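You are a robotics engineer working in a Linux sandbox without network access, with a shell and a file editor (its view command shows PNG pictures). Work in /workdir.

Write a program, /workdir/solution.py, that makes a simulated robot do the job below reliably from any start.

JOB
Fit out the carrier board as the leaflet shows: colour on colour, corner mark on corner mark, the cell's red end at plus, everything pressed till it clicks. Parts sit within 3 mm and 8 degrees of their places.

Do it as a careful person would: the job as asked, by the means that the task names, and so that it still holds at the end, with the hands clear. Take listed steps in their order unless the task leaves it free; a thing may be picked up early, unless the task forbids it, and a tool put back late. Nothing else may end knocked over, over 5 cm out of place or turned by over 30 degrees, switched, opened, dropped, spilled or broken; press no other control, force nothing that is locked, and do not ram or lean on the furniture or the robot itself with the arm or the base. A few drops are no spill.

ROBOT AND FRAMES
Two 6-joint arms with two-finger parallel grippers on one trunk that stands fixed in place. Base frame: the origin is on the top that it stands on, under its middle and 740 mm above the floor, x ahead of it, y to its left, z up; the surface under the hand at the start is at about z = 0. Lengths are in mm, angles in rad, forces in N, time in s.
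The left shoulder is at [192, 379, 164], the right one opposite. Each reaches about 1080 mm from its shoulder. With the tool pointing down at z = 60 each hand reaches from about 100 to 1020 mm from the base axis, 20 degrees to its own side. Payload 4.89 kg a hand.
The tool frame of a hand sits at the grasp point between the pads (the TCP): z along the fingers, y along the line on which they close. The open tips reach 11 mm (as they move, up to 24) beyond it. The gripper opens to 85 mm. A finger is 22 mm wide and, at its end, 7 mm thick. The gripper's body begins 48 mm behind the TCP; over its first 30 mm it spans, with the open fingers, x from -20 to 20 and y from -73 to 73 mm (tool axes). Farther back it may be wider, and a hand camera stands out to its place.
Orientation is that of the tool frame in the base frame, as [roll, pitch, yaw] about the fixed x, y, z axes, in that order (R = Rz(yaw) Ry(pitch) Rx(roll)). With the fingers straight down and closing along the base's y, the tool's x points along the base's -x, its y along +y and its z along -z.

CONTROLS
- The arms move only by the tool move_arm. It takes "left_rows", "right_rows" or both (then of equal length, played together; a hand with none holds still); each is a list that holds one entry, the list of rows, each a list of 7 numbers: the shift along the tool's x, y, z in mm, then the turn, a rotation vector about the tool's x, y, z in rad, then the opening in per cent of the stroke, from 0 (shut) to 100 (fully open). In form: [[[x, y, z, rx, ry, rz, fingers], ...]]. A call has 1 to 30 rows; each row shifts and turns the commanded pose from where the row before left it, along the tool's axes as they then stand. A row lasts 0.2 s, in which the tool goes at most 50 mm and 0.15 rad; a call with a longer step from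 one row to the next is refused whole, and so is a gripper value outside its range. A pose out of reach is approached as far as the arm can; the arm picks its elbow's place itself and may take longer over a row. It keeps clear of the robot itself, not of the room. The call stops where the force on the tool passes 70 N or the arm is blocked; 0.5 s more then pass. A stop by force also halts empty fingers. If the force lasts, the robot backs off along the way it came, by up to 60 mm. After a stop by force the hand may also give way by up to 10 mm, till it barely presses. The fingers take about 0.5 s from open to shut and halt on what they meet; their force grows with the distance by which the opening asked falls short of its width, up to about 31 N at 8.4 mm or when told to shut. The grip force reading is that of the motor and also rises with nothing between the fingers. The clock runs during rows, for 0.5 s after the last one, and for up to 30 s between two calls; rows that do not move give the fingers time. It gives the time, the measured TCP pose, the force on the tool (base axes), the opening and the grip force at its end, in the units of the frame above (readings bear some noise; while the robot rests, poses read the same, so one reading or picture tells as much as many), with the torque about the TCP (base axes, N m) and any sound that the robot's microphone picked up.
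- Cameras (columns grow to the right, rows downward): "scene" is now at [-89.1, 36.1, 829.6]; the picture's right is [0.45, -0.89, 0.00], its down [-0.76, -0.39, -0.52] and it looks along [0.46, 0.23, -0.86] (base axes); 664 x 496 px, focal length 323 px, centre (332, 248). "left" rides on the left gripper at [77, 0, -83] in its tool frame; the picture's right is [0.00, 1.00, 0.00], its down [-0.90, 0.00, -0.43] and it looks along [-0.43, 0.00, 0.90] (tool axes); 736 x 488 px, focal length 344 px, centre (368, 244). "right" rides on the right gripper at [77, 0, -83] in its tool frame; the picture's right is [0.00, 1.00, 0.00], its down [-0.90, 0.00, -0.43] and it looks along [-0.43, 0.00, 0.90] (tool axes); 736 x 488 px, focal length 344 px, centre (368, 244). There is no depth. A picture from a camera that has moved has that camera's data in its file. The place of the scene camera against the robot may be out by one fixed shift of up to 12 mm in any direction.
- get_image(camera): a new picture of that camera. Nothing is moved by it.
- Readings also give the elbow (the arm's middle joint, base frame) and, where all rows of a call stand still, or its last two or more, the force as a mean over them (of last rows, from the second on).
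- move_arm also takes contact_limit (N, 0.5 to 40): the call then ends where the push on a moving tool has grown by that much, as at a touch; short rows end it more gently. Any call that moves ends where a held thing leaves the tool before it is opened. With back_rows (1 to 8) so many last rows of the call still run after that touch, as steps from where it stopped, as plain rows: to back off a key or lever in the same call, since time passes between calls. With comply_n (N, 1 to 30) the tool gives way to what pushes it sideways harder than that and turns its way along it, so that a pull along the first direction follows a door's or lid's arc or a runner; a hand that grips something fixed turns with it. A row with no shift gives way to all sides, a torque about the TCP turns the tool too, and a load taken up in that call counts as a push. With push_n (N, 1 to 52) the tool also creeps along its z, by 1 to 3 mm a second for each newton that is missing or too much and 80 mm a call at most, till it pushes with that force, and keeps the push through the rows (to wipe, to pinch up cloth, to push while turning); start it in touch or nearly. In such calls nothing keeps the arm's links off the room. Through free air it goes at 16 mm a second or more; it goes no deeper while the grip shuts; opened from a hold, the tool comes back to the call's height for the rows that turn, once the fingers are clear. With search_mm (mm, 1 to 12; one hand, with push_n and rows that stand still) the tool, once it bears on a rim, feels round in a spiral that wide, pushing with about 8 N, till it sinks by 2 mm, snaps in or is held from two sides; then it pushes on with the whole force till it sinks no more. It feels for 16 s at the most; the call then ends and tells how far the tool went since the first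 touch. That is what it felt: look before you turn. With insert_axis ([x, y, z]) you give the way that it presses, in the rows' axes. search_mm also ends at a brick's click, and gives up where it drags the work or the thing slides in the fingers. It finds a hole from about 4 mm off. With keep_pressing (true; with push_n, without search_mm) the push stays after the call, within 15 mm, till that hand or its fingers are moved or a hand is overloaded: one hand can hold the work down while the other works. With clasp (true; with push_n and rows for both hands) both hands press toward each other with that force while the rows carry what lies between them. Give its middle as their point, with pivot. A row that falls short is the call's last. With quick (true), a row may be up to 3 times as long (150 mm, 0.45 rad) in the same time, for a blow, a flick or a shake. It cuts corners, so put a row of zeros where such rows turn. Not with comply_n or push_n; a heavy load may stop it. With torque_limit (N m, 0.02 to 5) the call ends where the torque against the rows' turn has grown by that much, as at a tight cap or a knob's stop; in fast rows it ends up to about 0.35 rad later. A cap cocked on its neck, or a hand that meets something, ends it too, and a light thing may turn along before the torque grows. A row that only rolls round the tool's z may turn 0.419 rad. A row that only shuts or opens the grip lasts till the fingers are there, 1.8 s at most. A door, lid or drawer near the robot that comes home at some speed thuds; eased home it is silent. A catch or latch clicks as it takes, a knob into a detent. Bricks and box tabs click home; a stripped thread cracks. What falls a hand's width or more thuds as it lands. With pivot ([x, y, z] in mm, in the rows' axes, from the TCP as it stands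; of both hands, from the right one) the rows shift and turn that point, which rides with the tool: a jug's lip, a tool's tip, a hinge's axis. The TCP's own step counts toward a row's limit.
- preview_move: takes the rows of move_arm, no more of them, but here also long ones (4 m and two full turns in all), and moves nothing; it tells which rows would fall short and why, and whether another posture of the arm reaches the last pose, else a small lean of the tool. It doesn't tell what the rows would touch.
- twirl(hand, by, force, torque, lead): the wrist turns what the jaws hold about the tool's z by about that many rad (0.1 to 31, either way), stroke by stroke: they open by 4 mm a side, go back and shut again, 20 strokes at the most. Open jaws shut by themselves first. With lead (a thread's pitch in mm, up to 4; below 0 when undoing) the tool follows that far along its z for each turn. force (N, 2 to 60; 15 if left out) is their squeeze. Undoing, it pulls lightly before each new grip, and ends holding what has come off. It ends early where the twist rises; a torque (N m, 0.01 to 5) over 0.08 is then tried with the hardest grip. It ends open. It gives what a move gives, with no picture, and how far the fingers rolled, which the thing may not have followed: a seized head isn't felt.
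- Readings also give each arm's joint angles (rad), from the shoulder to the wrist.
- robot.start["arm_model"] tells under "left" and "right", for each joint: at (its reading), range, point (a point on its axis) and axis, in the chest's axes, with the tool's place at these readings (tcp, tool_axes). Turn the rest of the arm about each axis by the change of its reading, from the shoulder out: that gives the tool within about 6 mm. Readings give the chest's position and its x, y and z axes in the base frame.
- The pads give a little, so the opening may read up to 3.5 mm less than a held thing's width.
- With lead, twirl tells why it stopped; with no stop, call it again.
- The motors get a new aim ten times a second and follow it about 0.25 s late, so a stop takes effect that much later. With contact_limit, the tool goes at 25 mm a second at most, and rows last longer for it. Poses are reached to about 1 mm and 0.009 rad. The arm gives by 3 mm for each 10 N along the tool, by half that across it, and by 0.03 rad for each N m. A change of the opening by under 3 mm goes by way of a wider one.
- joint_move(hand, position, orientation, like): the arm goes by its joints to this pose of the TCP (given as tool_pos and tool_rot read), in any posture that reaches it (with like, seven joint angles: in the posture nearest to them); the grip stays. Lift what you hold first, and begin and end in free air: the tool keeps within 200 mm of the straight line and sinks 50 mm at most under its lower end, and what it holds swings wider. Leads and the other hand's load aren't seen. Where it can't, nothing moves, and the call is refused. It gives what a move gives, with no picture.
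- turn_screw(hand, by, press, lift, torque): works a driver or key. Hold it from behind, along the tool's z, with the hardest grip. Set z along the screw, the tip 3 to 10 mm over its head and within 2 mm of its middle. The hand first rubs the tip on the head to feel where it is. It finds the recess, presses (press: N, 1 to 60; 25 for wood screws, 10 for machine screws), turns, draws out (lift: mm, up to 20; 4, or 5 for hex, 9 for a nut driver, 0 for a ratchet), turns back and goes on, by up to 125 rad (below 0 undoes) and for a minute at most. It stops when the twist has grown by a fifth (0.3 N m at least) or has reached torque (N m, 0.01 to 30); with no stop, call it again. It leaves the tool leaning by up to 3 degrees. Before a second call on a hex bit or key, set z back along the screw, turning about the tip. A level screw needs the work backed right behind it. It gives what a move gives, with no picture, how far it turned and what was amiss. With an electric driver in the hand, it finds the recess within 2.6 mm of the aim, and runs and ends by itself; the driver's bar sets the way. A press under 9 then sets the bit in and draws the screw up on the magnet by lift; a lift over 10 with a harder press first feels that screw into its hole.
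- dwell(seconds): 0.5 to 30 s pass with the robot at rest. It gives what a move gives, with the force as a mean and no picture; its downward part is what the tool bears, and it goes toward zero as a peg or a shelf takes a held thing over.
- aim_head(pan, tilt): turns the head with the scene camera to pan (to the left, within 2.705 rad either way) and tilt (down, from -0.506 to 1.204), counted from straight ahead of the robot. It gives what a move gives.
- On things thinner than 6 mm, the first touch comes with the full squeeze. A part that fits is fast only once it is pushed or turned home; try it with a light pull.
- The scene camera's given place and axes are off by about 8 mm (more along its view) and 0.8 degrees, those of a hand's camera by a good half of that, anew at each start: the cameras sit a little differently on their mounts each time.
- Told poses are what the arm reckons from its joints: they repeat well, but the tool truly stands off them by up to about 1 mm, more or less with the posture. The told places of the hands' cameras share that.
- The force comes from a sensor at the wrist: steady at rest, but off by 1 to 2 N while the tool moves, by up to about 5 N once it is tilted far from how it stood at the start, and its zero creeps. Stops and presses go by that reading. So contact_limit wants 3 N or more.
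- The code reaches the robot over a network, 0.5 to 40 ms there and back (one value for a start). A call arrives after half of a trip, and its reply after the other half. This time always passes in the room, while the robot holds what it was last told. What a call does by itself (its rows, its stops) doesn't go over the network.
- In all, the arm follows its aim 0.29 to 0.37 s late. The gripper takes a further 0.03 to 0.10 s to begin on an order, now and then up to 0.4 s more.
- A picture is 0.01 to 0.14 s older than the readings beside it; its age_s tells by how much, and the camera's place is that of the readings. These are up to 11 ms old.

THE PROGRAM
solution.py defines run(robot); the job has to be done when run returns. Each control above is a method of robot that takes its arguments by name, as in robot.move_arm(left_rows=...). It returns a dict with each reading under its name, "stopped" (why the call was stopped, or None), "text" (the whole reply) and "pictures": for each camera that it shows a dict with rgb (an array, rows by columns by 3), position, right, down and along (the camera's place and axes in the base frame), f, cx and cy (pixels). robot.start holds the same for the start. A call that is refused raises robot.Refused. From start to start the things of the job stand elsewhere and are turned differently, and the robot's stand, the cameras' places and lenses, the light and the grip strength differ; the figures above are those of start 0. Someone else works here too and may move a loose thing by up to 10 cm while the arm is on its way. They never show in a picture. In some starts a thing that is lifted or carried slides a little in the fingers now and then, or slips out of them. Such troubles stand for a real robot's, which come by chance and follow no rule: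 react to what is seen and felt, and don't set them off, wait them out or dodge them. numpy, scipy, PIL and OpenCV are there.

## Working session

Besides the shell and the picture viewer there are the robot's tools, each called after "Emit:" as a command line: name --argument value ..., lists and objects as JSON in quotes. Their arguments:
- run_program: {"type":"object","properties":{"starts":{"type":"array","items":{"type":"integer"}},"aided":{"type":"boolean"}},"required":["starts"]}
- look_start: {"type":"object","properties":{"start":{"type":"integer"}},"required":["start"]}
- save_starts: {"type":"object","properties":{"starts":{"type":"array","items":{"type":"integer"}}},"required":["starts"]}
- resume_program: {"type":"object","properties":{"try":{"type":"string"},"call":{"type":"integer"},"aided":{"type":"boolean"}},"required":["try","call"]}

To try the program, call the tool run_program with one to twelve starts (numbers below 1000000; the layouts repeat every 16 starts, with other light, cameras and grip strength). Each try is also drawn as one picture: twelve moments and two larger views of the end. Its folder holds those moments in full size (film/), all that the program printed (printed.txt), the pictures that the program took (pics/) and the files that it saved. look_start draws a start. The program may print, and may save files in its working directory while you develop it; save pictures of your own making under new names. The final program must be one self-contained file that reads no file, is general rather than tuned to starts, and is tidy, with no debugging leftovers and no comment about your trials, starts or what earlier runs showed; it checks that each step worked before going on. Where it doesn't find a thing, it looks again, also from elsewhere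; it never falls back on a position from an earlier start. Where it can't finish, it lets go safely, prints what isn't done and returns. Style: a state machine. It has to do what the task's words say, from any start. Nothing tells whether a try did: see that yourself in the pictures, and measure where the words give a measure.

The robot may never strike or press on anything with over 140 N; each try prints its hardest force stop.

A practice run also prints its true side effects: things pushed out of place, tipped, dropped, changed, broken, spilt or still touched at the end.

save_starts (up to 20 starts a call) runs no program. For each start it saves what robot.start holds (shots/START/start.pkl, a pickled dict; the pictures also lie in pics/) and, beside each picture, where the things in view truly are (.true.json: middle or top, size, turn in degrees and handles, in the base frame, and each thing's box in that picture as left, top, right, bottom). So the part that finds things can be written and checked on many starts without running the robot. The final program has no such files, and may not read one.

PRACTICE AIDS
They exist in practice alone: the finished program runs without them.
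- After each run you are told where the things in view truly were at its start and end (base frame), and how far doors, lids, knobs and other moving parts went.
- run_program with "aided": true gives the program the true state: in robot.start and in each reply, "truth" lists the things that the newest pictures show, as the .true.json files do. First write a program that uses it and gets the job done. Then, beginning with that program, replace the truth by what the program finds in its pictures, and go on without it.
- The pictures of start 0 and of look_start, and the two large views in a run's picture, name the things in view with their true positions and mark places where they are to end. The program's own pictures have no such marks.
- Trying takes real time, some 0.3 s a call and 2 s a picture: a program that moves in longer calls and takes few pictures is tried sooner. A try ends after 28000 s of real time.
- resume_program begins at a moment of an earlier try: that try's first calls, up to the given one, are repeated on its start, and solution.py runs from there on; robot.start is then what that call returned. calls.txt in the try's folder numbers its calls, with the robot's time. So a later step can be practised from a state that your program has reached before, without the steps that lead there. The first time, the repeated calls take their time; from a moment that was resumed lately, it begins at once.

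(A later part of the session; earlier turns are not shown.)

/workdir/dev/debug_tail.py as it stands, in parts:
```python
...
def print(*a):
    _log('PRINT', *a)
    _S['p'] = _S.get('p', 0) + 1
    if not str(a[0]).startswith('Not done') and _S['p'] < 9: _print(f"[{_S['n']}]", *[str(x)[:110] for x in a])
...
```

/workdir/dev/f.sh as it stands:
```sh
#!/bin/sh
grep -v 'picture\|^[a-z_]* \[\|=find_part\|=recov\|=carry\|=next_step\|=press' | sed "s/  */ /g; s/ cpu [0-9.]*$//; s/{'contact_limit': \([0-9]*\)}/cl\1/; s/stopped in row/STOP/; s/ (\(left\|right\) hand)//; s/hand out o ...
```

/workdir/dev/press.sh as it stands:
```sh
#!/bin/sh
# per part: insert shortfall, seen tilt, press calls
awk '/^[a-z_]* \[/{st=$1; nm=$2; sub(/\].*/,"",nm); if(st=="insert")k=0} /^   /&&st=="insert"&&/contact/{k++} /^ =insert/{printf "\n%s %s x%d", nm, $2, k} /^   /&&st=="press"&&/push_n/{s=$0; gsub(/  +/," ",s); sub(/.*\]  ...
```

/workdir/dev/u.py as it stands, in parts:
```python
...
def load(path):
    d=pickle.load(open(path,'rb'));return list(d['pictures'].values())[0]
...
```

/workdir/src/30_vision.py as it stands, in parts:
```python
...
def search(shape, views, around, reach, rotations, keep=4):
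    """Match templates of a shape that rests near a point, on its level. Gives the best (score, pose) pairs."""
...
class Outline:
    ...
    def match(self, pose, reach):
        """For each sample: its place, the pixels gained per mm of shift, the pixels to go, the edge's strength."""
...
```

Emit:
run_program --starts '[3,6,4,8,9,10,11,12,13,15]' --aided true

```text
start 3: the program ran to its end; ended at 1135 s after 638 calls; force stops 0; side effects: none; picture: runs/021_start3/film.png
truly, at the start (base frame, mm): green carrier board middle [316.0, 529.0, 18.0], turned -144.0 degrees; teal radio module middle [230.0, 798.0, 10.0], turned -11.0 degrees; black processor module middle [274.0, 739.0, 11.0], turned 102.0 degrees; blue display module middle [390.0, 815.0, 11.0], turned 150.0 degrees; purple motion sensor module middle [99.0, 816.0, 6.0], turned 151.0 degrees; red pulse sensor module middle [461.0, 872.0, 10.0], turned 84.0 degrees; white charging module middle [333.0, 1036.0, 7.0], turned -37.0 degrees; yellow clock module middle [484.0, 944.0, 10.0], turned 89.0 degrees; orange vibration module middle [408.0, 1008.0, 7.0], turned -79.0 degrees; grey buzzer module middle [325.0, 883.0, 14.0], turned 30.0 degrees; green terminal block middle [497.0, 228.0, 14.0], turned -115.0 degrees; green terminal block middle [520.0, 281.0, 10.0], turned 97.0 degrees; knurled silver knob middle [123.0, 172.0, 8.0], turned -141.0 degrees; knurled silver knob middle [346.0, 145.0, 12.0], turned 165.0 degrees; red button cap middle [534.0, 403.0, 5.0], turned 17.0 degrees; yellow button cap middle [270.0, 197.0, 9.0], turned -25.0 degrees
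truly, at the end (base frame, mm): green carrier board middle [316.0, 529.0, 18.0], turned -144.0 degrees; teal radio module middle [432.0, 550.0, 25.0], turned -144.0 degrees; black processor module middle [387.0, 520.0, 25.0], turned -144.0 degrees; blue display module middle [337.0, 480.0, 25.0], turned -144.0 degrees; purple motion sensor module middle [290.0, 446.0, 24.0], turned -144.0 degrees; white charging module middle [398.0, 596.0, 25.0], turned -144.0 degrees; yellow clock module middle [288.0, 516.0, 25.0], turned -144.0 degrees; orange vibration module middle [253.0, 490.0, 26.0], turned -143.0 degrees; green terminal block middle [341.0, 624.0, 29.0], turned 36.0 degrees; knurled silver knob middle [274.0, 575.0, 33.0], turned -37.0 degrees; knurled silver knob middle [305.0, 598.0, 33.0], turned -106.0 degrees; red button cap middle [245.0, 554.0, 28.0], turned 31.0 degrees; yellow button cap middle [225.0, 539.0, 28.0], turned 71.0 degrees; blue lithium cell middle [343.0, 556.0, 29.0], turned -144.0 degrees; module tray middle [370.0, 830.0, 6.0], turned -90.0 degrees; test board leaflet middle [655.0, 530.0, 133.0], turned -90.0 degrees
fitted 18 calls 638 sim 1135.4 real 1307 cpu 175

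start 6: the program ran to its end; ended at 967 s after 599 calls; force stops 0; side effects: none; picture: runs/021_start6/film.png
truly, at the start (base frame, mm): green carrier board middle [352.0, 21.0, 18.0], turned 95.0 degrees; teal radio module middle [212.0, 211.0, 7.0], turned -160.0 degrees; black processor module middle [411.0, 250.0, 11.0], turned -102.0 degrees; purple motion sensor module middle [331.0, 250.0, 10.0], turned 55.0 degrees; red pulse sensor module middle [523.0, 353.0, 8.0], turned 100.0 degrees; white charging module middle [291.0, 489.0, 7.0], turned -118.0 degrees; yellow clock module middle [419.0, 427.0, 11.0], turned 37.0 degrees; orange vibration module middle [213.0, 281.0, 7.0], turned -165.0 degrees; grey buzzer module middle [506.0, 119.0, 10.0], turned 2.0 degrees; green terminal block middle [322.0, -325.0, 14.0], turned 82.0 degrees; green terminal block middle [385.0, -206.0, 14.0], turned 142.0 degrees; knurled silver knob middle [529.0, -255.0, 8.0], turned -173.0 degrees; knurled silver knob middle [357.0, -364.0, 12.0], turned 93.0 degrees; red button cap middle [517.0, -97.0, 5.0], turned 147.0 degrees; yellow button cap middle [243.0, -320.0, 9.0], turned 115.0 degrees; green button cap middle [185.0, -220.0, 5.0], turned -148.0 degrees
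truly, at the end (base frame, mm): green carrier board middle [351.0, 22.0, 18.0], turned 94.0 degrees; teal radio module middle [307.0, -88.0, 25.0], turned 94.0 degrees; black processor module middle [305.0, -34.0, 25.0], turned 94.0 degrees; blue display module middle [298.0, 30.0, 25.0], turned 94.0 degrees; purple motion sensor module middle [294.0, 88.0, 24.0], turned 95.0 degrees; red pulse sensor module middle [291.0, 134.0, 25.0], turned 94.0 degrees; white charging module middle [365.0, -83.0, 25.0], turned 94.0 degrees; yellow clock module middle [354.0, 52.0, 25.0], turned 94.0 degrees; orange vibration module middle [351.0, 96.0, 25.0], turned 94.0 degrees; grey buzzer module middle [348.0, 138.0, 28.0], turned 94.0 degrees; green terminal block middle [421.0, -87.0, 29.0], turned 94.0 degrees; green terminal block middle [418.0, -50.0, 29.0], turned 94.0 degrees; knurled silver knob middle [412.0, 32.0, 33.0], turned -137.0 degrees; knurled silver knob middle [415.0, -6.0, 33.0], turned 142.0 degrees; red button cap middle [409.0, 68.0, 28.0], turned -152.0 degrees; yellow button cap middle [407.0, 94.0, 28.0], turned -170.0 degrees
fitted 18 calls 599 sim 966.7 real 1152 cpu 134

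start 4: the program ran to its end; ended at 1402 s after 741 calls; force stops 0; side effects: none; picture: runs/021_start4/film.png
truly, at the start (base frame, mm): green carrier board middle [380.0, 27.0, 18.0], turned -94.0 degrees; teal radio module middle [525.0, 201.0, 7.0], turned 150.0 degrees; black processor module middle [305.0, 297.0, 11.0], turned -147.0 degrees; blue display module middle [170.0, 151.0, 7.0], turned 74.0 degrees; purple motion sensor module middle [413.0, 425.0, 10.0], turned 114.0 degrees; red pulse sensor module middle [556.0, 347.0, 6.0], turned 9.0 degrees; white charging module middle [482.0, 271.0, 11.0], turned 149.0 degrees; yellow clock module middle [646.0, 357.0, 7.0], turned 19.0 degrees; orange vibration module middle [212.0, 247.0, 7.0], turned -113.0 degrees; grey buzzer module middle [232.0, 197.0, 10.0], turned 11.0 degrees; green terminal block middle [167.0, -159.0, 10.0], turned 48.0 degrees; green terminal block middle [212.0, -83.0, 10.0], turned -112.0 degrees; knurled silver knob middle [284.0, -460.0, 8.0], turned 63.0 degrees; knurled silver knob middle [178.0, -6.0, 8.0], turned 141.0 degrees; blue button cap middle [510.0, 96.0, 5.0], turned -13.0 degrees; green button cap middle [430.0, -346.0, 9.0], turned 26.0 degrees
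truly, at the end (base frame, mm): green carrier board middle [380.0, 27.0, 18.0], turned -94.0 degrees; teal radio module middle [438.0, 129.0, 25.0], turned -94.0 degrees; black processor module middle [433.0, 75.0, 25.0], turned -94.0 degrees; blue display module middle [431.0, 11.0, 25.0], turned -93.0 degrees; purple motion sensor module middle [427.0, -46.0, 24.0], turned -93.0 degrees; red pulse sensor module middle [425.0, -92.0, 25.0], turned -94.0 degrees; white charging module middle [381.0, 133.0, 25.0], turned -94.0 degrees; yellow clock module middle [372.0, -3.0, 25.0], turned -94.0 degrees; orange vibration module middle [369.0, -47.0, 25.0], turned -93.0 degrees; grey buzzer module middle [367.0, -89.0, 28.0], turned -93.0 degrees; green terminal block middle [325.0, 144.0, 29.0], turned 86.0 degrees; green terminal block middle [323.0, 106.0, 29.0], turned -94.0 degrees; knurled silver knob middle [320.0, 62.0, 33.0], turned 151.0 degrees; knurled silver knob middle [318.0, 25.0, 33.0], turned 132.0 degrees; red button cap middle [315.0, -11.0, 28.0], turned 75.0 degrees; yellow button cap middle [314.0, -37.0, 28.0], turned -157.0 degrees
[88] pick: the fingers closed to 25.2 mm on a part of 30 mm
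fitted 18 calls 741 sim 1402.4 real 1602 cpu 365

start 8: the program ran to its end; ended at 1006 s after 593 calls; force stops 0; side effects: none; picture: runs/021_start8/film.png
truly, at the start (base frame, mm): green carrier board middle [381.0, -57.0, 18.0], turned -93.0 degrees; teal radio module middle [324.0, 286.0, 11.0], turned 66.0 degrees; black processor module middle [462.0, 233.0, 11.0], turned 48.0 degrees; blue display module middle [657.0, 283.0, 7.0], turned 9.0 degrees; purple motion sensor module middle [167.0, 35.0, 6.0], turned 29.0 degrees; red pulse sensor module middle [312.0, 423.0, 6.0], turned 78.0 degrees; white charging module middle [220.0, 109.0, 9.0], turned -59.0 degrees; yellow clock module middle [233.0, 311.0, 10.0], turned 163.0 degrees; orange vibration module middle [568.0, 269.0, 7.0], turned 25.0 degrees; grey buzzer module middle [485.0, 331.0, 14.0], turned -58.0 degrees; green terminal block middle [526.0, -229.0, 10.0], turned 93.0 degrees; green terminal block middle [437.0, -238.0, 10.0], turned 152.0 degrees; knurled silver knob middle [294.0, -274.0, 12.0], turned 113.0 degrees; yellow button cap middle [482.0, -417.0, 9.0], turned -39.0 degrees; green button cap middle [416.0, -433.0, 9.0], turned -156.0 degrees; blue lithium cell middle [468.0, -295.0, 11.0], turned 118.0 degrees
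truly, at the end (base frame, mm): green carrier board middle [381.0, -57.0, 18.0], turned -93.0 degrees; teal radio module middle [438.0, 46.0, 25.0], turned -91.0 degrees; black processor module middle [434.0, -7.0, 25.0], turned -93.0 degrees; blue display module middle [432.0, -71.0, 25.0], turned -93.0 degrees; purple motion sensor module middle [429.0, -129.0, 24.0], turned -94.0 degrees; red pulse sensor module middle [428.0, -175.0, 25.0], turned -93.0 degrees; white charging module middle [380.0, 49.0, 25.0], turned -93.0 degrees; yellow clock module middle [374.0, -87.0, 25.0], turned -95.0 degrees; orange vibration module middle [371.0, -131.0, 25.0], turned -93.0 degrees; grey buzzer module middle [370.0, -172.0, 28.0], turned -93.0 degrees; green terminal block middle [324.0, 60.0, 29.0], turned 87.0 degrees; green terminal block middle [323.0, 22.0, 29.0], turned -92.0 degrees; knurled silver knob middle [321.0, -22.0, 33.0], turned 158.0 degrees; knurled silver knob middle [319.0, -60.0, 33.0], turned -27.0 degrees; blue lithium cell middle [377.0, -19.0, 29.0], turned -93.0 degrees; knob tray middle [370.0, -370.0, 6.0], turned -90.0 degrees
fitted 18 calls 593 sim 1006.3 real 1169 cpu 155

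start 9: the program ran to its end; ended at 1090 s after 633 calls; force stops 0; side effects: none; picture: runs/021_start9/film.png
truly, at the start (base frame, mm): green carrier board middle [371.0, 132.0, 18.0], turned -89.0 degrees; teal radio module middle [428.0, 395.0, 11.0], turned 29.0 degrees; black processor module middle [346.0, 433.0, 11.0], turned -147.0 degrees; blue display module middle [198.0, 257.0, 7.0], turned 175.0 degrees; purple motion sensor module middle [321.0, 325.0, 10.0], turned 92.0 degrees; red pulse sensor module middle [452.0, 468.0, 10.0], turned -72.0 degrees; orange vibration module middle [524.0, 342.0, 9.0], turned -130.0 degrees; grey buzzer module middle [265.0, 419.0, 14.0], turned 106.0 degrees; green terminal block middle [516.0, 187.0, 10.0], turned -7.0 degrees; green terminal block middle [410.0, -232.0, 14.0], turned 138.0 degrees; knurled silver knob middle [253.0, -108.0, 12.0], turned 143.0 degrees; knurled silver knob middle [201.0, 22.0, 8.0], turned 113.0 degrees; red button cap middle [580.0, -138.0, 5.0], turned -33.0 degrees; yellow button cap middle [303.0, -57.0, 9.0], turned -64.0 degrees; blue button cap middle [360.0, -356.0, 5.0], turned 24.0 degrees; green button cap middle [300.0, -106.0, 9.0], turned -102.0 degrees
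truly, at the end (base frame, mm): green carrier board middle [371.0, 132.0, 18.0], turned -89.0 degrees; teal radio module middle [422.0, 238.0, 25.0], turned -89.0 degrees; black processor module middle [420.0, 184.0, 25.0], turned -88.0 degrees; blue display module middle [423.0, 120.0, 25.0], turned -90.0 degrees; purple motion sensor module middle [424.0, 62.0, 24.0], turned -90.0 degrees; red pulse sensor module middle [424.0, 16.0, 25.0], turned -89.0 degrees; white charging module middle [364.0, 238.0, 25.0], turned -89.0 degrees; yellow clock module middle [366.0, 102.0, 25.0], turned -89.0 degrees; orange vibration module middle [366.0, 58.0, 25.0], turned -89.0 degrees; grey buzzer module middle [367.0, 16.0, 28.0], turned -90.0 degrees; green terminal block middle [308.0, 207.0, 29.0], turned -89.0 degrees; green terminal block middle [307.0, 245.0, 29.0], turned -89.0 degrees; knurled silver knob middle [309.0, 163.0, 33.0], turned 177.0 degrees; knurled silver knob middle [309.0, 125.0, 33.0], turned 131.0 degrees; red button cap middle [310.0, 89.0, 28.0], turned -1.0 degrees; yellow button cap middle [310.0, 63.0, 28.0], turned -40.0 degrees
fitted 18 calls 633 sim 1090.2 real 1238 cpu 183

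start 10: the program ran to its end; ended at 1341 s after 707 calls; force stops 1, the hardest at 70 N; side effects: none; picture: runs/021_start10/film.png
truly, at the start (base frame, mm): green carrier board middle [377.0, -124.0, 18.0], turned -180.0 degrees; teal radio module middle [228.0, 27.0, 7.0], turned -74.0 degrees; black processor module middle [472.0, 310.0, 11.0], turned -170.0 degrees; blue display module middle [387.0, 21.0, 7.0], turned -22.0 degrees; purple motion sensor module middle [244.0, 329.0, 10.0], turned -95.0 degrees; red pulse sensor module middle [154.0, 171.0, 6.0], turned 122.0 degrees; white charging module middle [232.0, 91.0, 7.0], turned -22.0 degrees; yellow clock module middle [626.0, 251.0, 7.0], turned -102.0 degrees; orange vibration module middle [427.0, 178.0, 11.0], turned 29.0 degrees; grey buzzer module middle [294.0, 208.0, 14.0], turned 7.0 degrees; green terminal block middle [534.0, -280.0, 10.0], turned 87.0 degrees; knurled silver knob middle [270.0, -379.0, 12.0], turned 175.0 degrees; blue button cap middle [498.0, -358.0, 9.0], turned -114.0 degrees; blue lithium cell middle [601.0, -340.0, 7.0], turned 7.0 degrees; test board leaflet middle [650.0, -13.0, 133.0], turned -90.0 degrees; module tray middle [370.0, 230.0, 6.0], turned -90.0 degrees
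truly, at the end (base frame, mm): green carrier board middle [376.0, -124.0, 18.0], turned -180.0 degrees; teal radio module middle [483.0, -175.0, 25.0], turned -180.0 degrees; black processor module middle [429.0, -173.0, 25.0], turned -179.0 degrees; blue display module middle [365.0, -176.0, 25.0], turned -180.0 degrees; purple motion sensor module middle [307.0, -176.0, 24.0], turned -180.0 degrees; red pulse sensor module middle [261.0, -176.0, 25.0], turned -180.0 degrees; white charging module middle [482.0, -117.0, 25.0], turned -179.0 degrees; yellow clock module middle [346.0, -118.0, 25.0], turned -180.0 degrees; orange vibration module middle [302.0, -119.0, 25.0], turned -180.0 degrees; grey buzzer module middle [260.0, -119.0, 30.0], turned -179.0 degrees; knurled silver knob middle [408.0, -61.0, 33.0], turned -155.0 degrees; knurled silver knob middle [370.0, -62.0, 33.0], turned -158.0 degrees; red button cap middle [334.0, -62.0, 28.0], turned -57.0 degrees; yellow button cap middle [164.0, -464.0, 5.0], turned 135.0 degrees; blue button cap middle [282.0, -62.0, 28.0], turned -116.0 degrees; blue lithium cell middle [414.0, -117.0, 29.0], turned -180.0 degrees
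[549] choose_grasp: the fingers cannot get at the yellow cap
[550] inspect: the left camera finds no place to look from
[566] choose_grasp: the fingers cannot get at the yellow cap
[567] inspect: the left camera finds no place to look from
[574] choose_grasp: the fingers cannot get at the yellow cap
[575] inspect: the left camera finds no place to look from
[616] choose_grasp: the fingers cannot get at the yellow cap
[617] inspect: the left camera finds no place to look from
fitted 17 calls 707 sim 1341.2 real 2457 cpu 1266

start 11: the program ran to its end; ended at 1042 s after 650 calls; force stops 0; side effects: none; picture: runs/021_start11/film.png
truly, at the start (base frame, mm): green carrier board middle [380.0, 30.0, 18.0], turned -90.0 degrees; teal radio module middle [253.0, -7.0, 7.0], turned 100.0 degrees; black processor module middle [170.0, 73.0, 7.0], turned -166.0 degrees; blue display module middle [414.0, 325.0, 11.0], turned -81.0 degrees; red pulse sensor module middle [285.0, 260.0, 10.0], turned 58.0 degrees; white charging module middle [395.0, 415.0, 11.0], turned 159.0 degrees; yellow clock module middle [507.0, 129.0, 7.0], turned -18.0 degrees; orange vibration module middle [549.0, 314.0, 7.0], turned -58.0 degrees; grey buzzer module middle [565.0, 373.0, 10.0], turned -77.0 degrees; green terminal block middle [439.0, -336.0, 14.0], turned -79.0 degrees; green terminal block middle [149.0, -237.0, 10.0], turned 148.0 degrees; knurled silver knob middle [515.0, 7.0, 8.0], turned -175.0 degrees; knurled silver knob middle [330.0, -354.0, 12.0], turned 85.0 degrees; green button cap middle [624.0, -199.0, 5.0], turned -85.0 degrees; blue lithium cell middle [557.0, -312.0, 7.0], turned -153.0 degrees; test board leaflet middle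 [649.0, 42.0, 133.0], turned -86.0 degrees
truly, at the end (base frame, mm): green carrier board middle [380.0, 30.0, 18.0], turned -90.0 degrees; teal radio module middle [432.0, 136.0, 25.0], turned -90.0 degrees; black processor module middle [430.0, 82.0, 25.0], turned -90.0 degrees; blue display module middle [432.0, 18.0, 25.0], turned -90.0 degrees; purple motion sensor module middle [432.0, -40.0, 24.0], turned -90.0 degrees; red pulse sensor module middle [432.0, -86.0, 25.0], turned -90.0 degrees; white charging module middle [374.0, 136.0, 25.0], turned -89.0 degrees; yellow clock module middle [374.0, 0.0, 25.0], turned -90.0 degrees; orange vibration module middle [374.0, -44.0, 25.0], turned -91.0 degrees; grey buzzer module middle [374.0, -86.0, 28.0], turned -90.0 degrees; green terminal block middle [318.0, 144.0, 29.0], turned -90.0 degrees; green terminal block middle [318.0, 106.0, 29.0], turned -90.0 degrees; knurled silver knob middle [318.0, 62.0, 33.0], turned -151.0 degrees; knurled silver knob middle [318.0, 24.0, 33.0], turned 121.0 degrees; red button cap middle [318.0, -12.0, 28.0], turned 179.0 degrees; yellow button cap middle [318.0, -38.0, 28.0], turned 149.0 degrees
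[366] The terminal block slipped out of the fingers.
fitted 18 calls 650 sim 1041.8 real 1213 cpu 157

start 12: the program ran to its end; ended at 1052 s after 605 calls; force stops 0; side effects: none; picture: runs/021_start12/film.png
truly, at the start (base frame, mm): green carrier board middle [311.0, -87.0, 18.0], turned 164.0 degrees; teal radio module middle [515.0, -123.0, 7.0], turned 26.0 degrees; black processor module middle [288.0, 111.0, 10.0], turned -100.0 degrees; blue display module middle [587.0, 276.0, 7.0], turned 30.0 degrees; purple motion sensor module middle [169.0, 113.0, 6.0], turned 158.0 degrees; red pulse sensor module middle [307.0, 403.0, 6.0], turned 0.0 degrees; white charging module middle [170.0, 207.0, 7.0], turned -38.0 degrees; yellow clock module middle [404.0, 80.0, 7.0], turned 51.0 degrees; orange vibration module middle [198.0, 346.0, 7.0], turned 53.0 degrees; grey buzzer module middle [334.0, 304.0, 14.0], turned 154.0 degrees; green terminal block middle [525.0, -212.0, 10.0], turned 46.0 degrees; green terminal block middle [444.0, -341.0, 14.0], turned 49.0 degrees; knurled silver knob middle [365.0, -279.0, 12.0], turned -164.0 degrees; blue button cap middle [483.0, -281.0, 9.0], turned 52.0 degrees; blue lithium cell middle [385.0, -354.0, 11.0], turned -23.0 degrees; test board leaflet middle [655.0, -70.0, 133.0], turned -90.0 degrees
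truly, at the end (base frame, mm): green carrier board middle [311.0, -87.0, 18.0], turned 164.0 degrees; teal radio module middle [399.0, -165.0, 25.0], turned 164.0 degrees; black processor module middle [347.0, -149.0, 25.0], turned 164.0 degrees; blue display module middle [285.0, -134.0, 25.0], turned 164.0 degrees; purple motion sensor module middle [229.0, -117.0, 24.0], turned 164.0 degrees; red pulse sensor module middle [185.0, -105.0, 25.0], turned 164.0 degrees; white charging module middle [414.0, -110.0, 25.0], turned 164.0 degrees; yellow clock module middle [283.0, -73.0, 25.0], turned 165.0 degrees; orange vibration module middle [241.0, -60.0, 25.0], turned 164.0 degrees; grey buzzer module middle [201.0, -49.0, 29.0], turned 166.0 degrees; green terminal block middle [437.0, -58.0, 29.0], turned -16.0 degrees; green terminal block middle [401.0, -48.0, 29.0], turned 164.0 degrees; knurled silver knob middle [358.0, -36.0, 33.0], turned -122.0 degrees; knurled silver knob middle [322.0, -25.0, 33.0], turned -160.0 degrees; yellow button cap middle [262.0, -9.0, 28.0], turned -13.0 degrees; blue button cap middle [237.0, -1.0, 28.0], turned 101.0 degrees
fitted 18 calls 605 sim 1051.7 real 1206 cpu 165

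start 13: the program ran to its end; ended at 982 s after 614 calls; force stops 0; side effects: none; picture: runs/021_start13/film.png
truly, at the start (base frame, mm): green carrier board middle [312.0, 77.0, 18.0], turned -176.0 degrees; teal radio module middle [485.0, 280.0, 11.0], turned -65.0 degrees; black processor module middle [652.0, 316.0, 7.0], turned -4.0 degrees; blue display module middle [157.0, 248.0, 7.0], turned -129.0 degrees; purple motion sensor module middle [355.0, 258.0, 10.0], turned 142.0 degrees; red pulse sensor module middle [372.0, 412.0, 10.0], turned -120.0 degrees; white charging module middle [508.0, 161.0, 7.0], turned -155.0 degrees; orange vibration module middle [415.0, 311.0, 11.0], turned 85.0 degrees; grey buzzer module middle [529.0, 217.0, 10.0], turned -126.0 degrees; green terminal block middle [213.0, -261.0, 10.0], turned -6.0 degrees; green terminal block middle [406.0, -378.0, 14.0], turned -154.0 degrees; knurled silver knob middle [276.0, -89.0, 8.0], turned 124.0 degrees; knurled silver knob middle [423.0, -194.0, 12.0], turned -12.0 degrees; yellow button cap middle [507.0, -13.0, 5.0], turned -59.0 degrees; blue button cap middle [478.0, -176.0, 9.0], turned -83.0 degrees; green button cap middle [498.0, -99.0, 5.0], turned 96.0 degrees
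truly, at the end (base frame, mm): green carrier board middle [312.0, 77.0, 18.0], turned -176.0 degrees; teal radio module middle [421.0, 33.0, 25.0], turned -176.0 degrees; black processor module middle [367.0, 31.0, 25.0], turned -175.0 degrees; blue display module middle [304.0, 25.0, 25.0], turned -176.0 degrees; purple motion sensor module middle [246.0, 20.0, 24.0], turned -176.0 degrees; red pulse sensor module middle [200.0, 17.0, 25.0], turned -176.0 degrees; white charging module middle [417.0, 90.0, 25.0], turned -176.0 degrees; yellow clock module middle [282.0, 81.0, 25.0], turned -176.0 degrees; orange vibration module middle [238.0, 77.0, 25.0], turned -177.0 degrees; grey buzzer module middle [196.0, 75.0, 28.0], turned -176.0 degrees; green terminal block middle [421.0, 147.0, 29.0], turned 4.0 degrees; green terminal block middle [383.0, 144.0, 29.0], turned -176.0 degrees; knurled silver knob middle [339.0, 141.0, 33.0], turned 142.0 degrees; knurled silver knob middle [302.0, 138.0, 33.0], turned 26.0 degrees; yellow button cap middle [240.0, 134.0, 28.0], turned -37.0 degrees; blue lithium cell middle [349.0, 86.0, 29.0], turned -176.0 degrees
[221] pick: the fingers did not get down beside the part
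fitted 18 calls 614 sim 981.5 real 1143 cpu 134

start 15: the program ran to its end; ended at 1067 s after 642 calls; force stops 0; side effects: none; picture: runs/021_start15/film.png
truly, at the start (base frame, mm): green carrier board middle [380.0, -20.0, 18.0], turned -90.0 degrees; teal radio module middle [283.0, 266.0, 11.0], turned -134.0 degrees; black processor module middle [426.0, 358.0, 11.0], turned -78.0 degrees; blue display module middle [163.0, 204.0, 7.0], turned 10.0 degrees; purple motion sensor module middle [254.0, 134.0, 6.0], turned 32.0 degrees; red pulse sensor module middle [516.0, 96.0, 6.0], turned 151.0 degrees; white charging module middle [319.0, 417.0, 8.0], turned -127.0 degrees; orange vibration module middle [538.0, 315.0, 7.0], turned 95.0 degrees; grey buzzer module middle [404.0, 202.0, 14.0], turned 55.0 degrees; green terminal block middle [399.0, -391.0, 14.0], turned -13.0 degrees; green terminal block middle [198.0, -109.0, 10.0], turned 9.0 degrees; knurled silver knob middle [516.0, -166.0, 8.0], turned -172.0 degrees; knurled silver knob middle [344.0, -212.0, 12.0], turned 0.0 degrees; blue button cap middle [504.0, -73.0, 5.0], turned 46.0 degrees; blue lithium cell middle [466.0, -226.0, 11.0], turned -148.0 degrees; test board leaflet middle [651.0, -65.0, 133.0], turned -91.0 degrees
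truly, at the end (base frame, mm): green carrier board middle [380.0, -20.0, 18.0], turned -90.0 degrees; teal radio module middle [432.0, 86.0, 25.0], turned -90.0 degrees; black processor module middle [430.0, 32.0, 25.0], turned -90.0 degrees; blue display module middle [432.0, -32.0, 25.0], turned -90.0 degrees; purple motion sensor module middle [432.0, -90.0, 24.0], turned -90.0 degrees; red pulse sensor module middle [432.0, -136.0, 25.0], turned -90.0 degrees; white charging module middle [374.0, 86.0, 25.0], turned -90.0 degrees; yellow clock module middle [374.0, -50.0, 25.0], turned -90.0 degrees; orange vibration module middle [374.0, -94.0, 25.0], turned -90.0 degrees; grey buzzer module middle [374.0, -136.0, 28.0], turned -91.0 degrees; green terminal block middle [318.0, 56.0, 29.0], turned 90.0 degrees; green terminal block middle [318.0, 94.0, 29.0], turned 90.0 degrees; knurled silver knob middle [318.0, 12.0, 33.0], turned -145.0 degrees; knurled silver knob middle [318.0, -26.0, 33.0], turned 29.0 degrees; blue lithium cell middle [374.0, 18.0, 29.0], turned -90.0 degrees; knob tray middle [370.0, -320.0, 6.0], turned -90.0 degrees
[328] pick: the fingers closed to 20.7 mm on a part of 26 mm
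fitted 18 calls 642 sim 1067.1 real 1240 cpu 171
```

```bash
cd /workdir; dev/press.sh 021_start10 | grep -i 'buzzer' | cut -c1-400; dev/press.sh 021_start12 | grep -i buzzer | cut -c1-400; grep -n '70 N\|force on the tool pass\|blocked' runs/021_start10/log.txt | cut -c1-260
```

```text
[buzzer short=1.17 x1 | 0.74 z25. t31.1(t 33) | F [-1.1 -2.3 22.7] snap | 0.79 z20.5 t5.8(t 6)
[buzzer short=0.77 x1 | 0.56 z24.5 t39.1(t 41) | F [ 0.2 -0.3 15.4] snap | 0.85 z18.1 t1.1(t 2)
216:   148 l n6 [ 482.8 -173.6   42.6] F [ 5.1 -4.7 -1.5] w26.4/17.0 g22 {'push_n': 28.0, 'comply_n': 2} heard: snap stopped in row 6 (left hand): the force on the tool passed its limit at 70 N (the readings are from after the stop)
```

View /workdir/runs/021_start10/film.png

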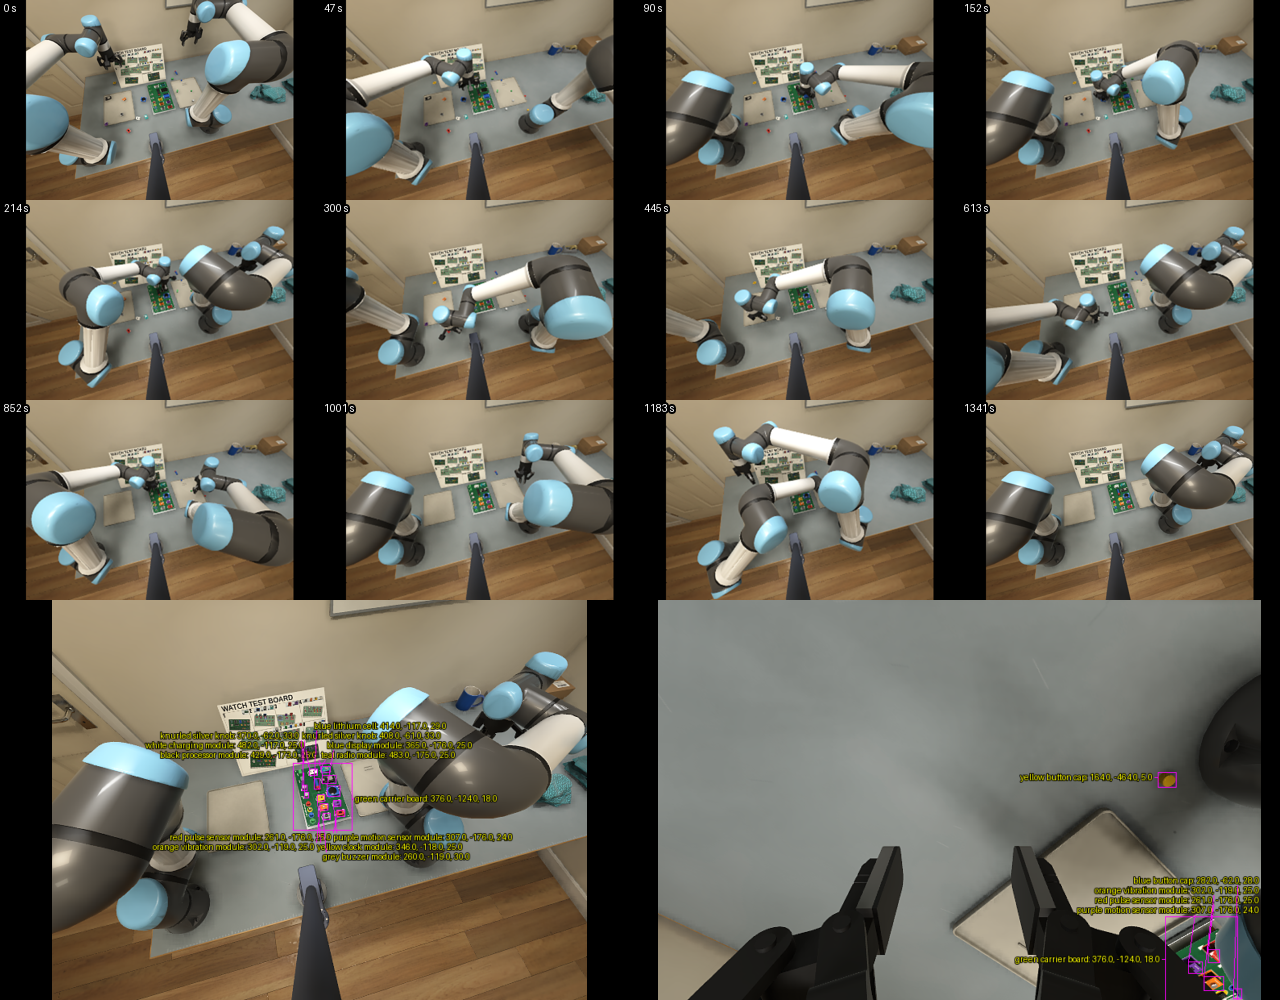

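```bash
cd /workdir && sed -n 204,226p runs/021_start10/log.txt | dev/f.sh 200; echo; awk '/^insert \[buzzer/,/^next_step/' runs/021_start10/log.txt | dev/f.sh 200; python - <<'EOF'
import pickle,numpy as np,json,glob
for n in (10,26):
    s=pickle.load(open(f'/workdir/shots/{n}/start.pkl','rb'))
    print(n,[s['arm_model'][k]['point'][0] for k in('left','right')])
EOF
grep -n 'inspect.*yellow cap' runs/021_start10/log.txt | grep '=' | cut -c1-200 | head -5
```

```text
 140 l n3 [ 482.2 -174.2 58.3] F [-0.4 0.2 -0.4] w24.0/19.0 g15 
 141 l n5 [ 482.9 -174.5 53.5] F [ 1.6 -0.2 2. ] w24.0/19.0 g16 cl4
 142 l n3 [ 482.6 -174.2 52. ] F [-0.1 0.1 -0.3] w30.0/30.0 g0 
 143 l n6 [ 482.3 -174.1 96.9] F [-0.6 0. -0.6] w30.0/30.0 g0 
 =insert short=1.95
 =check_seat score=0.56 <[ 482.5 -174.5 24.3] y-179.6 t10.6> ERR [-0.5 1.3 -1.5] yaw 0.4 tt 8
 146 l n27 [ 482.4 -177.3 70. ] F [-0.3 -0.3 -0.2] w17.2/17.0 g0 
 147 l n9 [ 482.4 -174.6 58.5] F [-0.8 -1.7 3.5] w17.2/17.0 g0 cl12
 148 l n6 [ 482.8 -173.6 42.6] F [ 5.1 -4.7 -1.5] w26.4/17.0 g22 {'push_n': 28.0} heard: snap STOP 6: the force on the tool passed its limit at 70 N (the readings are from after the stop)
 149 l n2 [ 482.8 -173.6 42.6] F [ 3.9 -3.8 -1.8] w26.4/17.0 g22 
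 150 l n2 [ 481.7 -173.3 55.9] F [ -1.9 0.4 -11.4] w26.4/17.0 g23 
 151 l n6 [ 483. -174.5 105. ] F [-0.5 -0.1 -0.9] w50.0/50.0 g0 
 =check_seat score=0.84 <[ 482.5 -173.7 17.7] y-179.6 t0.7> ERR [-0.5 1.2 -0.5] yaw 0.4 tt 0

 239 r n3 [ 260. -118.3 58.5] F [-0.4 0.1 0.9] w22.0/17.0 g15 
 240 r n5 [ 260. -118.1 52.5] F [-0.6 0.3 1.9] w22.0/17.0 g15 cl4
 241 r n3 [ 259.4 -118.2 51.5] F [-0.1 -0.1 0. ] w28.0/28.0 g0 
 242 r n6 [ 258.8 -118.3 95.6] F [-0.6 -0.2 -0.9] w28.0/28.0 g0 
 =insert short=1.17
 =check_seat score=0.74 <[ 260.3 -118.2 25. ] y-179.6 t31.1> ERR [-0.8 -0.1 0.7] yaw -0.6 tt 33
 245 r n14 [ 259.9 -125.8 71.3] F [-0.3 -0.6 -0.3] w15.2/15.0 g0 
 246 r n11 [ 259.9 -118.2 58.1] F [-0.2 -4.2 5.4] w15.2/15.0 g0 cl12
 247 r n6 [ 260.4 -118.4 51.1] F [-1.1 -2.3 22.7] w18.8/15.0 g14 {'push_n': 28.0} heard: snap
 248 r n2 [ 260.7 -118.3 51.9] F [4.6 1.4 0.3] w18.0/15.0 g11 
 249 r n2 [ 259.3 -119.2 64.6] F [-0.5 -0.3 -0.5] w17.2/15.0 g0 STOP 2: the held thing left the tool
 250 r n5 [ 259.9 -118.3 98.3] F [-0.5 0.2 -0.9] w49.6/50.0 g0 
 =check_seat score=0.79 <[ 259.9 -117.5 20.5] y-179.6 t5.8> ERR [-0.8 0.9 0.4] yaw -0.6 tt 6
10 [[60.0, 420.0, 0.0], [60.0, -420.0, 0.0]]
26 [[60.0, 420.0, 0.0], [60.0, -420.0, 0.0]]
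792:inspect [yellow cap] t=960.8
800: =inspect yellow cap:0.83<[ 164.1 -467.2   -5. ] y11.5 t0.0> ERR [ 0.1 -3.2 -5. ] yaw 0.0 tt 0 near [] cpu 0.8
809:inspect [yellow cap] t=985.7
810: =inspect yellow cap:0.83<[ 164.1 -467.2   -5. ] y11.5 t0.0> ERR [ 0.1 -3.2 -5. ] yaw 0.0 tt 0 near [] cpu 0.0
823:inspect [yellow cap] t=1001.0
```

```bash
cd /workdir && for s in 3 4 6 8 9 10 11 12 13 15; do awk -v s=$s '/^[a-z_]* \[/{st=$1; nm=$2} /^   /&&st=="press"&&/push_n/{x=$0; sub(/.*\] F/,"F",x); sub(/ g[0-9]* {.*}/,"",x); gsub(/  +/," ",x); w=x; sub(/.* w/,"",w); split(w,a,"[/ ]"); if (a[1]-a[2]>1.5|| a[2]-a[1]>1.5 || x!~/snap/) print s, nm, substr(x,1,70)}' runs/021_start$s/log.txt; done
```

```text
3 [display] F [-1.6 -1. 25.6] w24.8/23.0 heard: snap
3 [processor] F [-2.2 0.6 35.8] w25.1/23.0
3 [motion F [-1. 2. 20.8] w17.2/15.0 heard: snap
3 [buzzer] F [-0.7 -1.9 27.4] w15.8/15.0
3 [buzzer] F [-3. -4. 35.5] w16.8/15.0 heard: snap
3 [clock] F [-1.5 -0.8 23.5] w20.8/19.0 heard: snap
3 [charger] F [-2.7 -2.2 23.1] w18.8/17.0 heard: snap
4 [processor] F [-1.8 -2.4 35.4] w24.9/23.0
6 [display] F [-2.2 -1.1 24.1] w25.5/23.0 heard: snap
6 [processor] F [-0.6 -1.2 7.9] w31.1/23.0 heard: snap
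6 [radio] F [-3.1 -0.5 21. ] w18.1/17.0
6 [pulse F [-0.8 -4.3 14.4] w16.6/15.0 heard: snap
8 [processor] F [-2.2 -0.5 34.7] w24.3/23.0
9 [radio] F [ 0.9 0.1 14.9] w15.1/17.0 heard: snap
10 [processor] F [-2.7 1.4 33.3] w25.6/23.0
10 [radio] F [ 5.1 -4.7 -1.5] w26.4/17.0 heard: snap stopped in row 6 (left hand)
10 [buzzer] F [-1.1 -2.3 22.7] w18.8/15.0 heard: snap
11 [display] F [-2.1 1.9 27. ] w24.8/23.0 heard: snap
11 [processor] F [-3. -2.3 27.9] w24.8/23.0 heard: snap
11 [processor] F [-2.3 -1.8 33.6] w25.3/23.0
11 [radio] F [-0.8 -1.9 24.8] w18.9/17.0 heard: snap
11 [motion F [-0.3 1.2 17.7] w17.2/15.0 heard: snap
13 [processor] F [-2.2 0.7 35.9] w24.4/23.0
13 [charger] F [ 0.8 0.1 16.4] w15.3/17.0 heard: snap
15 [processor] F [-0.6 0.9 33.6] w24.4/23.0
```

```bash
cd /workdir && cat > dev/seatstats.py <<'EOF'
import re,glob,sys,collections,numpy as np
D=collections.defaultdict(list)
for f in sorted(glob.glob(f'/workdir/runs/{sys.argv[1]}*/log.txt')):
    last=None
    for l in open(f):
        m=re.match(r'check_seat \[(.*)\]',l)
        if m: nm=m.group(1)
        m=re.match(r' =check_seat score=([\d.]+) <\[(.*?)\] y(\S+) t([\d.]+)>(.*)',l)
        if m:
            tt=re.search(r'tt (\d+)',m.group(5))
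            last=(nm,float(m.group(1)),float(m.group(2).split()[2]),float(m.group(4)),int(tt.group(1)) if tt else -1)
        if l.startswith('next_step') and last:
            D[last[0].split()[-1] if 'cap' in last[0] else last[0]].append(last[1:]); last=None
for k,v in D.items():
    v=np.array(v); print(f'{k:15s} n{len(v)} score>={v[:,0].min():.2f} z',np.sort(v[:,1])[[0,len(v)//2,-2,-1]],'tilt',np.sort(v[:,2])[[len(v)//2,-2,-1]],'true',np.sort(v[:,3])[-3:])
EOF
python dev/seatstats.py 021; for s in 3 4 9; do dev/press.sh 021_start$s | grep -i 'knob\|cap\|green\|blue\|red\|yellow\|cell\|term' | cut -c1-150; done; grep -h -m3 search_mm runs/021_start3/log.txt | cut -c1-330
```

```text
display         n10 score>=0.82 z [17.1 18.  18.5 18.7] tilt [0.7 1.  1.1] true [0. 0. 0.]
processor       n10 score>=0.56 z [17.4 22.6 23.1 23.2] tilt [2.3 4.8 5.2] true [0. 0. 0.]
radio           n10 score>=0.81 z [17.4 18.2 18.4 18.7] tilt [0.9 1.5 2.2] true [0. 0. 0.]
pulse sensor    n10 score>=0.80 z [17.9 18.2 18.5 20.1] tilt [0.8 2.1 2.1] true [0. 0. 1.]
motion sensor   n10 score>=0.79 z [17.2 17.9 18.1 18.1] tilt [1.2 1.8 1.9] true [0. 0. 0.]
buzzer          n10 score>=0.79 z [17.4 18.1 18.9 20.5] tilt [ 1.1  5.8 11.5] true [ 2.  6. 11.]
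motor           n10 score>=0.76 z [17.4 18.2 18.6 18.7] tilt [1.  1.7 2.8] true [0. 0. 3.]
clock           n10 score>=0.74 z [17.6 18.5 18.8 18.9] tilt [0.9 2.  2.6] true [0. 0. 0.]
charger         n10 score>=0.77 z [17.5 18.1 18.6 19.9] tilt [1.5 1.9 2. ] true [0. 0. 1.]
terminal block  n20 score>=0.64 z [18.1 18.8 19.4 20. ] tilt [1.  2.4 4.3] true [0. 0. 0.]
knob            n20 score>=0.53 z [24.6 25.4 26.  26.2] tilt [1.9 3.6 4.6] true [0. 0. 0.]
cap             n39 score>=0.43 z [21.6 22.  22.5 22.7] tilt [1.4 3.5 4.4] true [0. 0. 0.]
cell            n10 score>=0.66 z [21.6 22.1 22.3 22.4] tilt [0.7 4.2 5.2] true [-1. -1. 15.]
[terminal short=0.65 x1 | 0.81 z20.8 t3.6(t 0) | F [-0.3 -1.5 17. ] snap | 0.80 z18.8 t2.4(t 0)
[terminal short=1.07 x1 | 0.84 z20.3 t1.7(t 0) | F [ 0.3 -1. 13.8] snap | 0.68 z18.8 t1.2(t 0)
[knob short=-3.08 x1 | 0.72 z25.9 t2.2(t 0)
[knob short=-2.17 x1 | 0.54 z25.6 t4.6(t 0)
[green short=-1.49 x1 | 0.56 z21.9 t4.4(ruth?)
[blue short=-0.95 x1 | 0.68 z21.7 t2.4(t 0)
[yellow short=-3.34 x1 | 0.75 z22. t1.7(t 0)
[red short=-1.34 x1 | 0.58 z22. t1.2(t 0)
[cell short=-0.46 x1 | 0.84 z27.6 t4.9(ruth?) | F [-2.3 -2.7 23.7] snap | 0.80 z22.1 t5.2(ruth?)
[terminal short=-0.85 x1 | 0.83 z19.3 t2.3(t 0)
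[terminal short=-0.40 x1 | 0.67 z19.8 t1.6(t 0) | F [-0.4 1. 16.6] snap | 0.77 z19.1 t0.7(t 0)
[knob short=-1.15 x1 | 0.54 z25.5 t3.6(t 0)
[knob short=-1.81 x1 | 0.82 z24.9 t1.4(t 0)
[green short=-1.30 x1 | 0.69 z22. t1.6(ruth?)
[blue short=-1.52 x1 | 0.60 z21.9 t3.5(t 0)
[yellow short=-2.69 x1 | 0.50 z22.2 t0.9(t 0)
[red short=-1.64 x1 | 0.50 z21.9 t1.3(t 0)
[cell short=0.82 x1 | 0.84 z28.2 t1.2(ruth?) | F [-0.9 -3. 23.4] snap | 0.78 z21.6 t0.2(ruth?)
[terminal short=0.83 x1 | 0.75 z19.9 t2.0(t 0) | F [ 0.6 -1. 16.6] snap | 0.64 z18.1 t1.5(t 0)
[terminal short=-0.23 x1 | 0.81 z20. t1.4(t 0) | F [-1.5 0.6 13.5] snap | 0.69 z18.6 t0.7(t 0)
[knob short=0.27 x1 | 0.72 z25.8 t3.0(t 0)
[knob short=-0.73 x1 | 0.70 z25.5 t1.6(t 0)
[green short=-1.83 x1 | 0.54 z22.2 t0.9(ruth?)
[blue short=-2.11 x1 | 0.51 z21.7 t1.2(t 0)
[yellow short=-3.31 x1 | 0.62 z21.9 t0.9(t 0)
[red short=-1.66 x1 | 0.69 z22.7 t1.9(t 0)
[cell short=1.09 x1 | 0.78 z28.1 t5.4(ruth?) | F [-1.5 -3. 23.8] snap | 0.78 z22.1 t3.6(ruth?)
   462 l n6 [305.  599.6  51.6] F [-0.2 -0.1  0.8] w17.5/0.0 g23 {'push_n': 12.0, 'search_mm': 3} the left tool went since the first touch: [-0.2, -0.5, -10.4] heard: snap stopped in row 6 (left hand): it sank and bears again, or is held from two sides
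   492 l n6 [275.5 576.5  52.4] F [0.5 1.1 0. ] w17.5/0.0 g24 {'push_n': 12.0, 'search_mm': 3} the left tool went since the first touch: [0.2, 0.2, -1.1] heard: snap stopped in row 6 (left hand): it sank and bears again, or is held from two sides
   521 l n6 [184.8 508.4  52.3] F [-1.3 -0.4  1.4] w13.5/0.0 g24 {'push_n': 15.0, 'search_mm': 3} the left tool went since the first touch: [-0.6, -0.3, -1.0] heard: snap stopped in row 6 (left hand): it sank and bears again, or is held from two sides
```

```bash
cd /workdir && for s in 3 4 6 8 9 10 11 12 13 15; do echo -n "$s "; dev/press.sh 021_start$s | grep -i 'buzzer' | cut -c1-230; done;  for s in 3 4 6 8 9 10 11 12 13 15; do echo -n "$s "; dev/press.sh 021_start$s | grep -i '^.processor' | cut -c1-230; done; cat dev/lib.py; ls runs/021_start10 | grep -v '^v0'
```

```text
3 [buzzer short=1.90 x1 | 0.51 z25.2 t35.4(t 41) | F [-0.7 -1.9 27.4] | 0.91 z17.3 t16.6(t 21) | F [-3. -4. 35.5] snap | 0.91 z18. t11.5(t 11)
4 [buzzer short=0.79 x1 | 0.85 z23.5 t19.8(t 21) | F [-2.1 1.4 25.9] snap | 0.83 z18. t1.1(t 0)
6 [buzzer short=1.32 x1 | 0.68 z24.5 t35.9(t 37) | F [ 0.2 0.6 16.4] snap | 0.81 z18.3 t0.4(t 0)
8 [buzzer short=1.30 x1 | 0.72 z23.9 t27.5(t 31) | F [ 1.2 0.1 17.3] snap | 0.82 z18.9 t4.2(t 2)
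9 [buzzer short=1.20 x1 | 0.66 z24.3 t29.3(t 31) | F [-0.8 -2.3 25.8] snap | 0.80 z17.8 t0.8(t 0)
10 [buzzer short=1.17 x1 | 0.74 z25. t31.1(t 33) | F [-1.1 -2.3 22.7] snap | 0.79 z20.5 t5.8(t 6)
11 [buzzer short=1.92 x1 | 0.93 z24.3 t38.2(t 39) | F [-0.8 1.1 17.7] snap | 0.83 z17.6 t0.6(t 1)
12 [buzzer short=0.77 x1 | 0.56 z24.5 t39.1(t 41) | F [ 0.2 -0.3 15.4] snap | 0.85 z18.1 t1.1(t 2)
13 [buzzer short=0.66 x1 | 0.96 z22.7 t21.5(t 22) | F [-1.4 2.2 26.3] snap | 0.85 z17.4 t0.1(t 0)
15 [buzzer short=1.58 x1 | 0.84 z25.2 t28.7(t 29) | F [-2.2 3.2 26.6] snap | 0.82 z18.1 t1.2(t 0)
3 [processor short=1.86 x1 | 0.56 z25.6 t14.5(t 14) | F [ 0.5 -2.4 16.8] snap | 0.60 z22. t4.1(t 0) | F [-2.2 0.6 35.8] | 0.56 z22.4 t2.3(t 0)
4 [processor short=2.57 x1 | 0.76 z25.4 t13.6(t 12) | F [-3.1 -2.8 26.3] snap | 0.64 z23.7 t2.9(t 0) | F [-1.8 -2.4 35.4] | 0.70 z18.4 t1.2(t 0)
6 [processor short=0.86 x1 | 0.62 z24.1 t18.6(t 16) | F [-0.6 -1.2 7.9] snap | 0.64 z23.3 t16.8(t 14) | F [-2.1 0.2 29.8] snap | 0.60 z17.6 t0.4(t 0)
8 [processor short=1.51 x1 | 0.56 z25. t6.1(t 5) | F [ 0.4 0.8 15.4] snap | 0.61 z22.9 t4.6(t 0) | F [-2.2 -0.5 34.7] | 0.62 z23.2 t4.1(t 0)
9 [processor short=1.39 x1 | 0.71 z24.8 t17.7(t 18) | F [-4.1 0.5 26.3] snap | 0.60 z17.4 t0.8(t 0)
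10 [processor short=1.17 x1 | 0.79 z24.6 t17.8(t 17) | F [-1.5 1.3 24.3] snap | 0.61 z22.9 t4.6(t 0) | F [-2.7 1.4 33.3] | 0.64 z22.7 t5.2(t 0)
11 [processor short=1.16 x1 | 0.75 z24.2 t17.5(t 16) | F [-3. -2.3 27.9] snap | 0.64 z22.4 t4.7(t 0) | F [-2.3 -1.8 33.6] | 0.60 z22.6 t3.7(t 0)
12 [processor short=1.09 x1 | 0.63 z24.8 t11.5(t 6) | F [-2.7 3.6 26.2] snap | 0.71 z18.1 t0.6(t 0)
13 [processor short=1.24 x1 | 0.83 z24.5 t12.3(t 12) | F [-2.8 1.8 26.4] snap | 0.57 z22.6 t4.3(t 0) | F [-2.2 0.7 35.9] | 0.60 z22.9 t4.8(t 0)
15 [processor short=1.76 x1 | 0.51 z25. t9.8(t 7) | F [-4.1 0.4 26.7] snap | 0.65 z23. t3.6(t 0) | F [-0.6 0.9 33.6] | 0.62 z23.1 t2.2(t 0)
import glob,pickle,sys,time
for f in sorted(glob.glob('/workdir/src/[0-9]*.py')): exec(compile(open(f).read(),f,'exec'),globals())
from u import mont
def draw(im,view,shape,pose,s=1,o=(0,0),col=(0,255,0)):
    ol=Outline(shape,pose,view)
    for q,t in zip(view.project(pose(ol.points)),ol.trust):
        q=(q-o)*s;cv2.circle(im,(int(round(q[0])),int(round(q[1]))),1,col if t>.5 else (255,0,255),-1)
def crop(view,shape,pose,n=330,k=1.4,dots=True):
    c=pose(shape.centre);uv=view.project(c);r=shape.radius*k*view.f/view.camera.local(c)[2];s=n/2/r;o=uv-r
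    im=cv2.warpAffine(view.rgb,np.array([[s,0,-s*o[0]],[0,s,-s*o[1]]]),(n,n),flags=cv2.INTER_CUBIC)
    if dots:draw(im,view,shape,pose,s,o)
    return im
KINDS=list(dict.fromkeys(k for k,_,_ in STEPS))
NAMES={'blue disp':'display','black pro':'processor','teal radi':'radio','red pulse':'pulse sensor','purple mo':'motion sensor','grey buzz':'buzzer','orange vi':'motor','yellow cl':'clock','white cha':'charger','green ter':'terminal block','knurled s':'knob','green but':'green cap','blue butt':'blue cap','yellow bu':'yellow cap','red butto':'red cap','blue lith':'cell'}
def kind_of(t):
    n=NAMES.get(t['name'][:9]);return next((k for k in KINDS if k.name==n),None)
import os
class Run:
    def __init__(s,name):
        s.dir=sorted(glob.glob(f'/workdir/runs/{name}*'))[0]
        w=pickle.load(open(s.dir+'/world.pkl','rb')) if os.path.exists(s.dir+'/world.pkl') else dict(lens={},leaflet=None,board=None,trays=[])
        s.lens={k:Lens() for k in ('left','right','scene')}
        for k,(R,p,b) in w['lens'].items(): s.lens[k]=Lens(Pose(R,p),b)
        P=lambda q:q and Pose(*q)
        s.leaflet,s.board,s.trays=P(w['leaflet']),P(w['board']),[P(t) for t in w['trays']]
        s.ids=sorted(int(f[-8:-4]) for f in glob.glob(s.dir+'/v*.pkl'))
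    def raw(s,n): return pickle.load(open(f'{s.dir}/v{n:04d}.pkl','rb'))
    def view(s,n):
        d=s.raw(n);pic=dict(d['picture'],rgb=cv2.imdecode(d['picture']['rgb'],1))
        v=View(pic,s.lens[d['side']]);v.hidden=cv2.resize(d['hidden'],v.hidden.shape[::-1],interpolation=cv2.INTER_NEAREST)
        d.pop('picture');v.d=d;v.n=n;return v
    def views(s,*states): return [v for v in map(s.view,s.ids) if v.d['state'] in states]
def true_pose(t):
    k=kind_of(t);p=Pose.flat(0,0,0,np.radians(t['yaw']))
    return Pose(p.R,np.append((np.array(t['centre'])-p(k.shape.centre))[:2],t['foot_top_z'][0]))
calls.txt
film
film.png
log.txt
pics
printed.txt
solution.py
world.pkl
```

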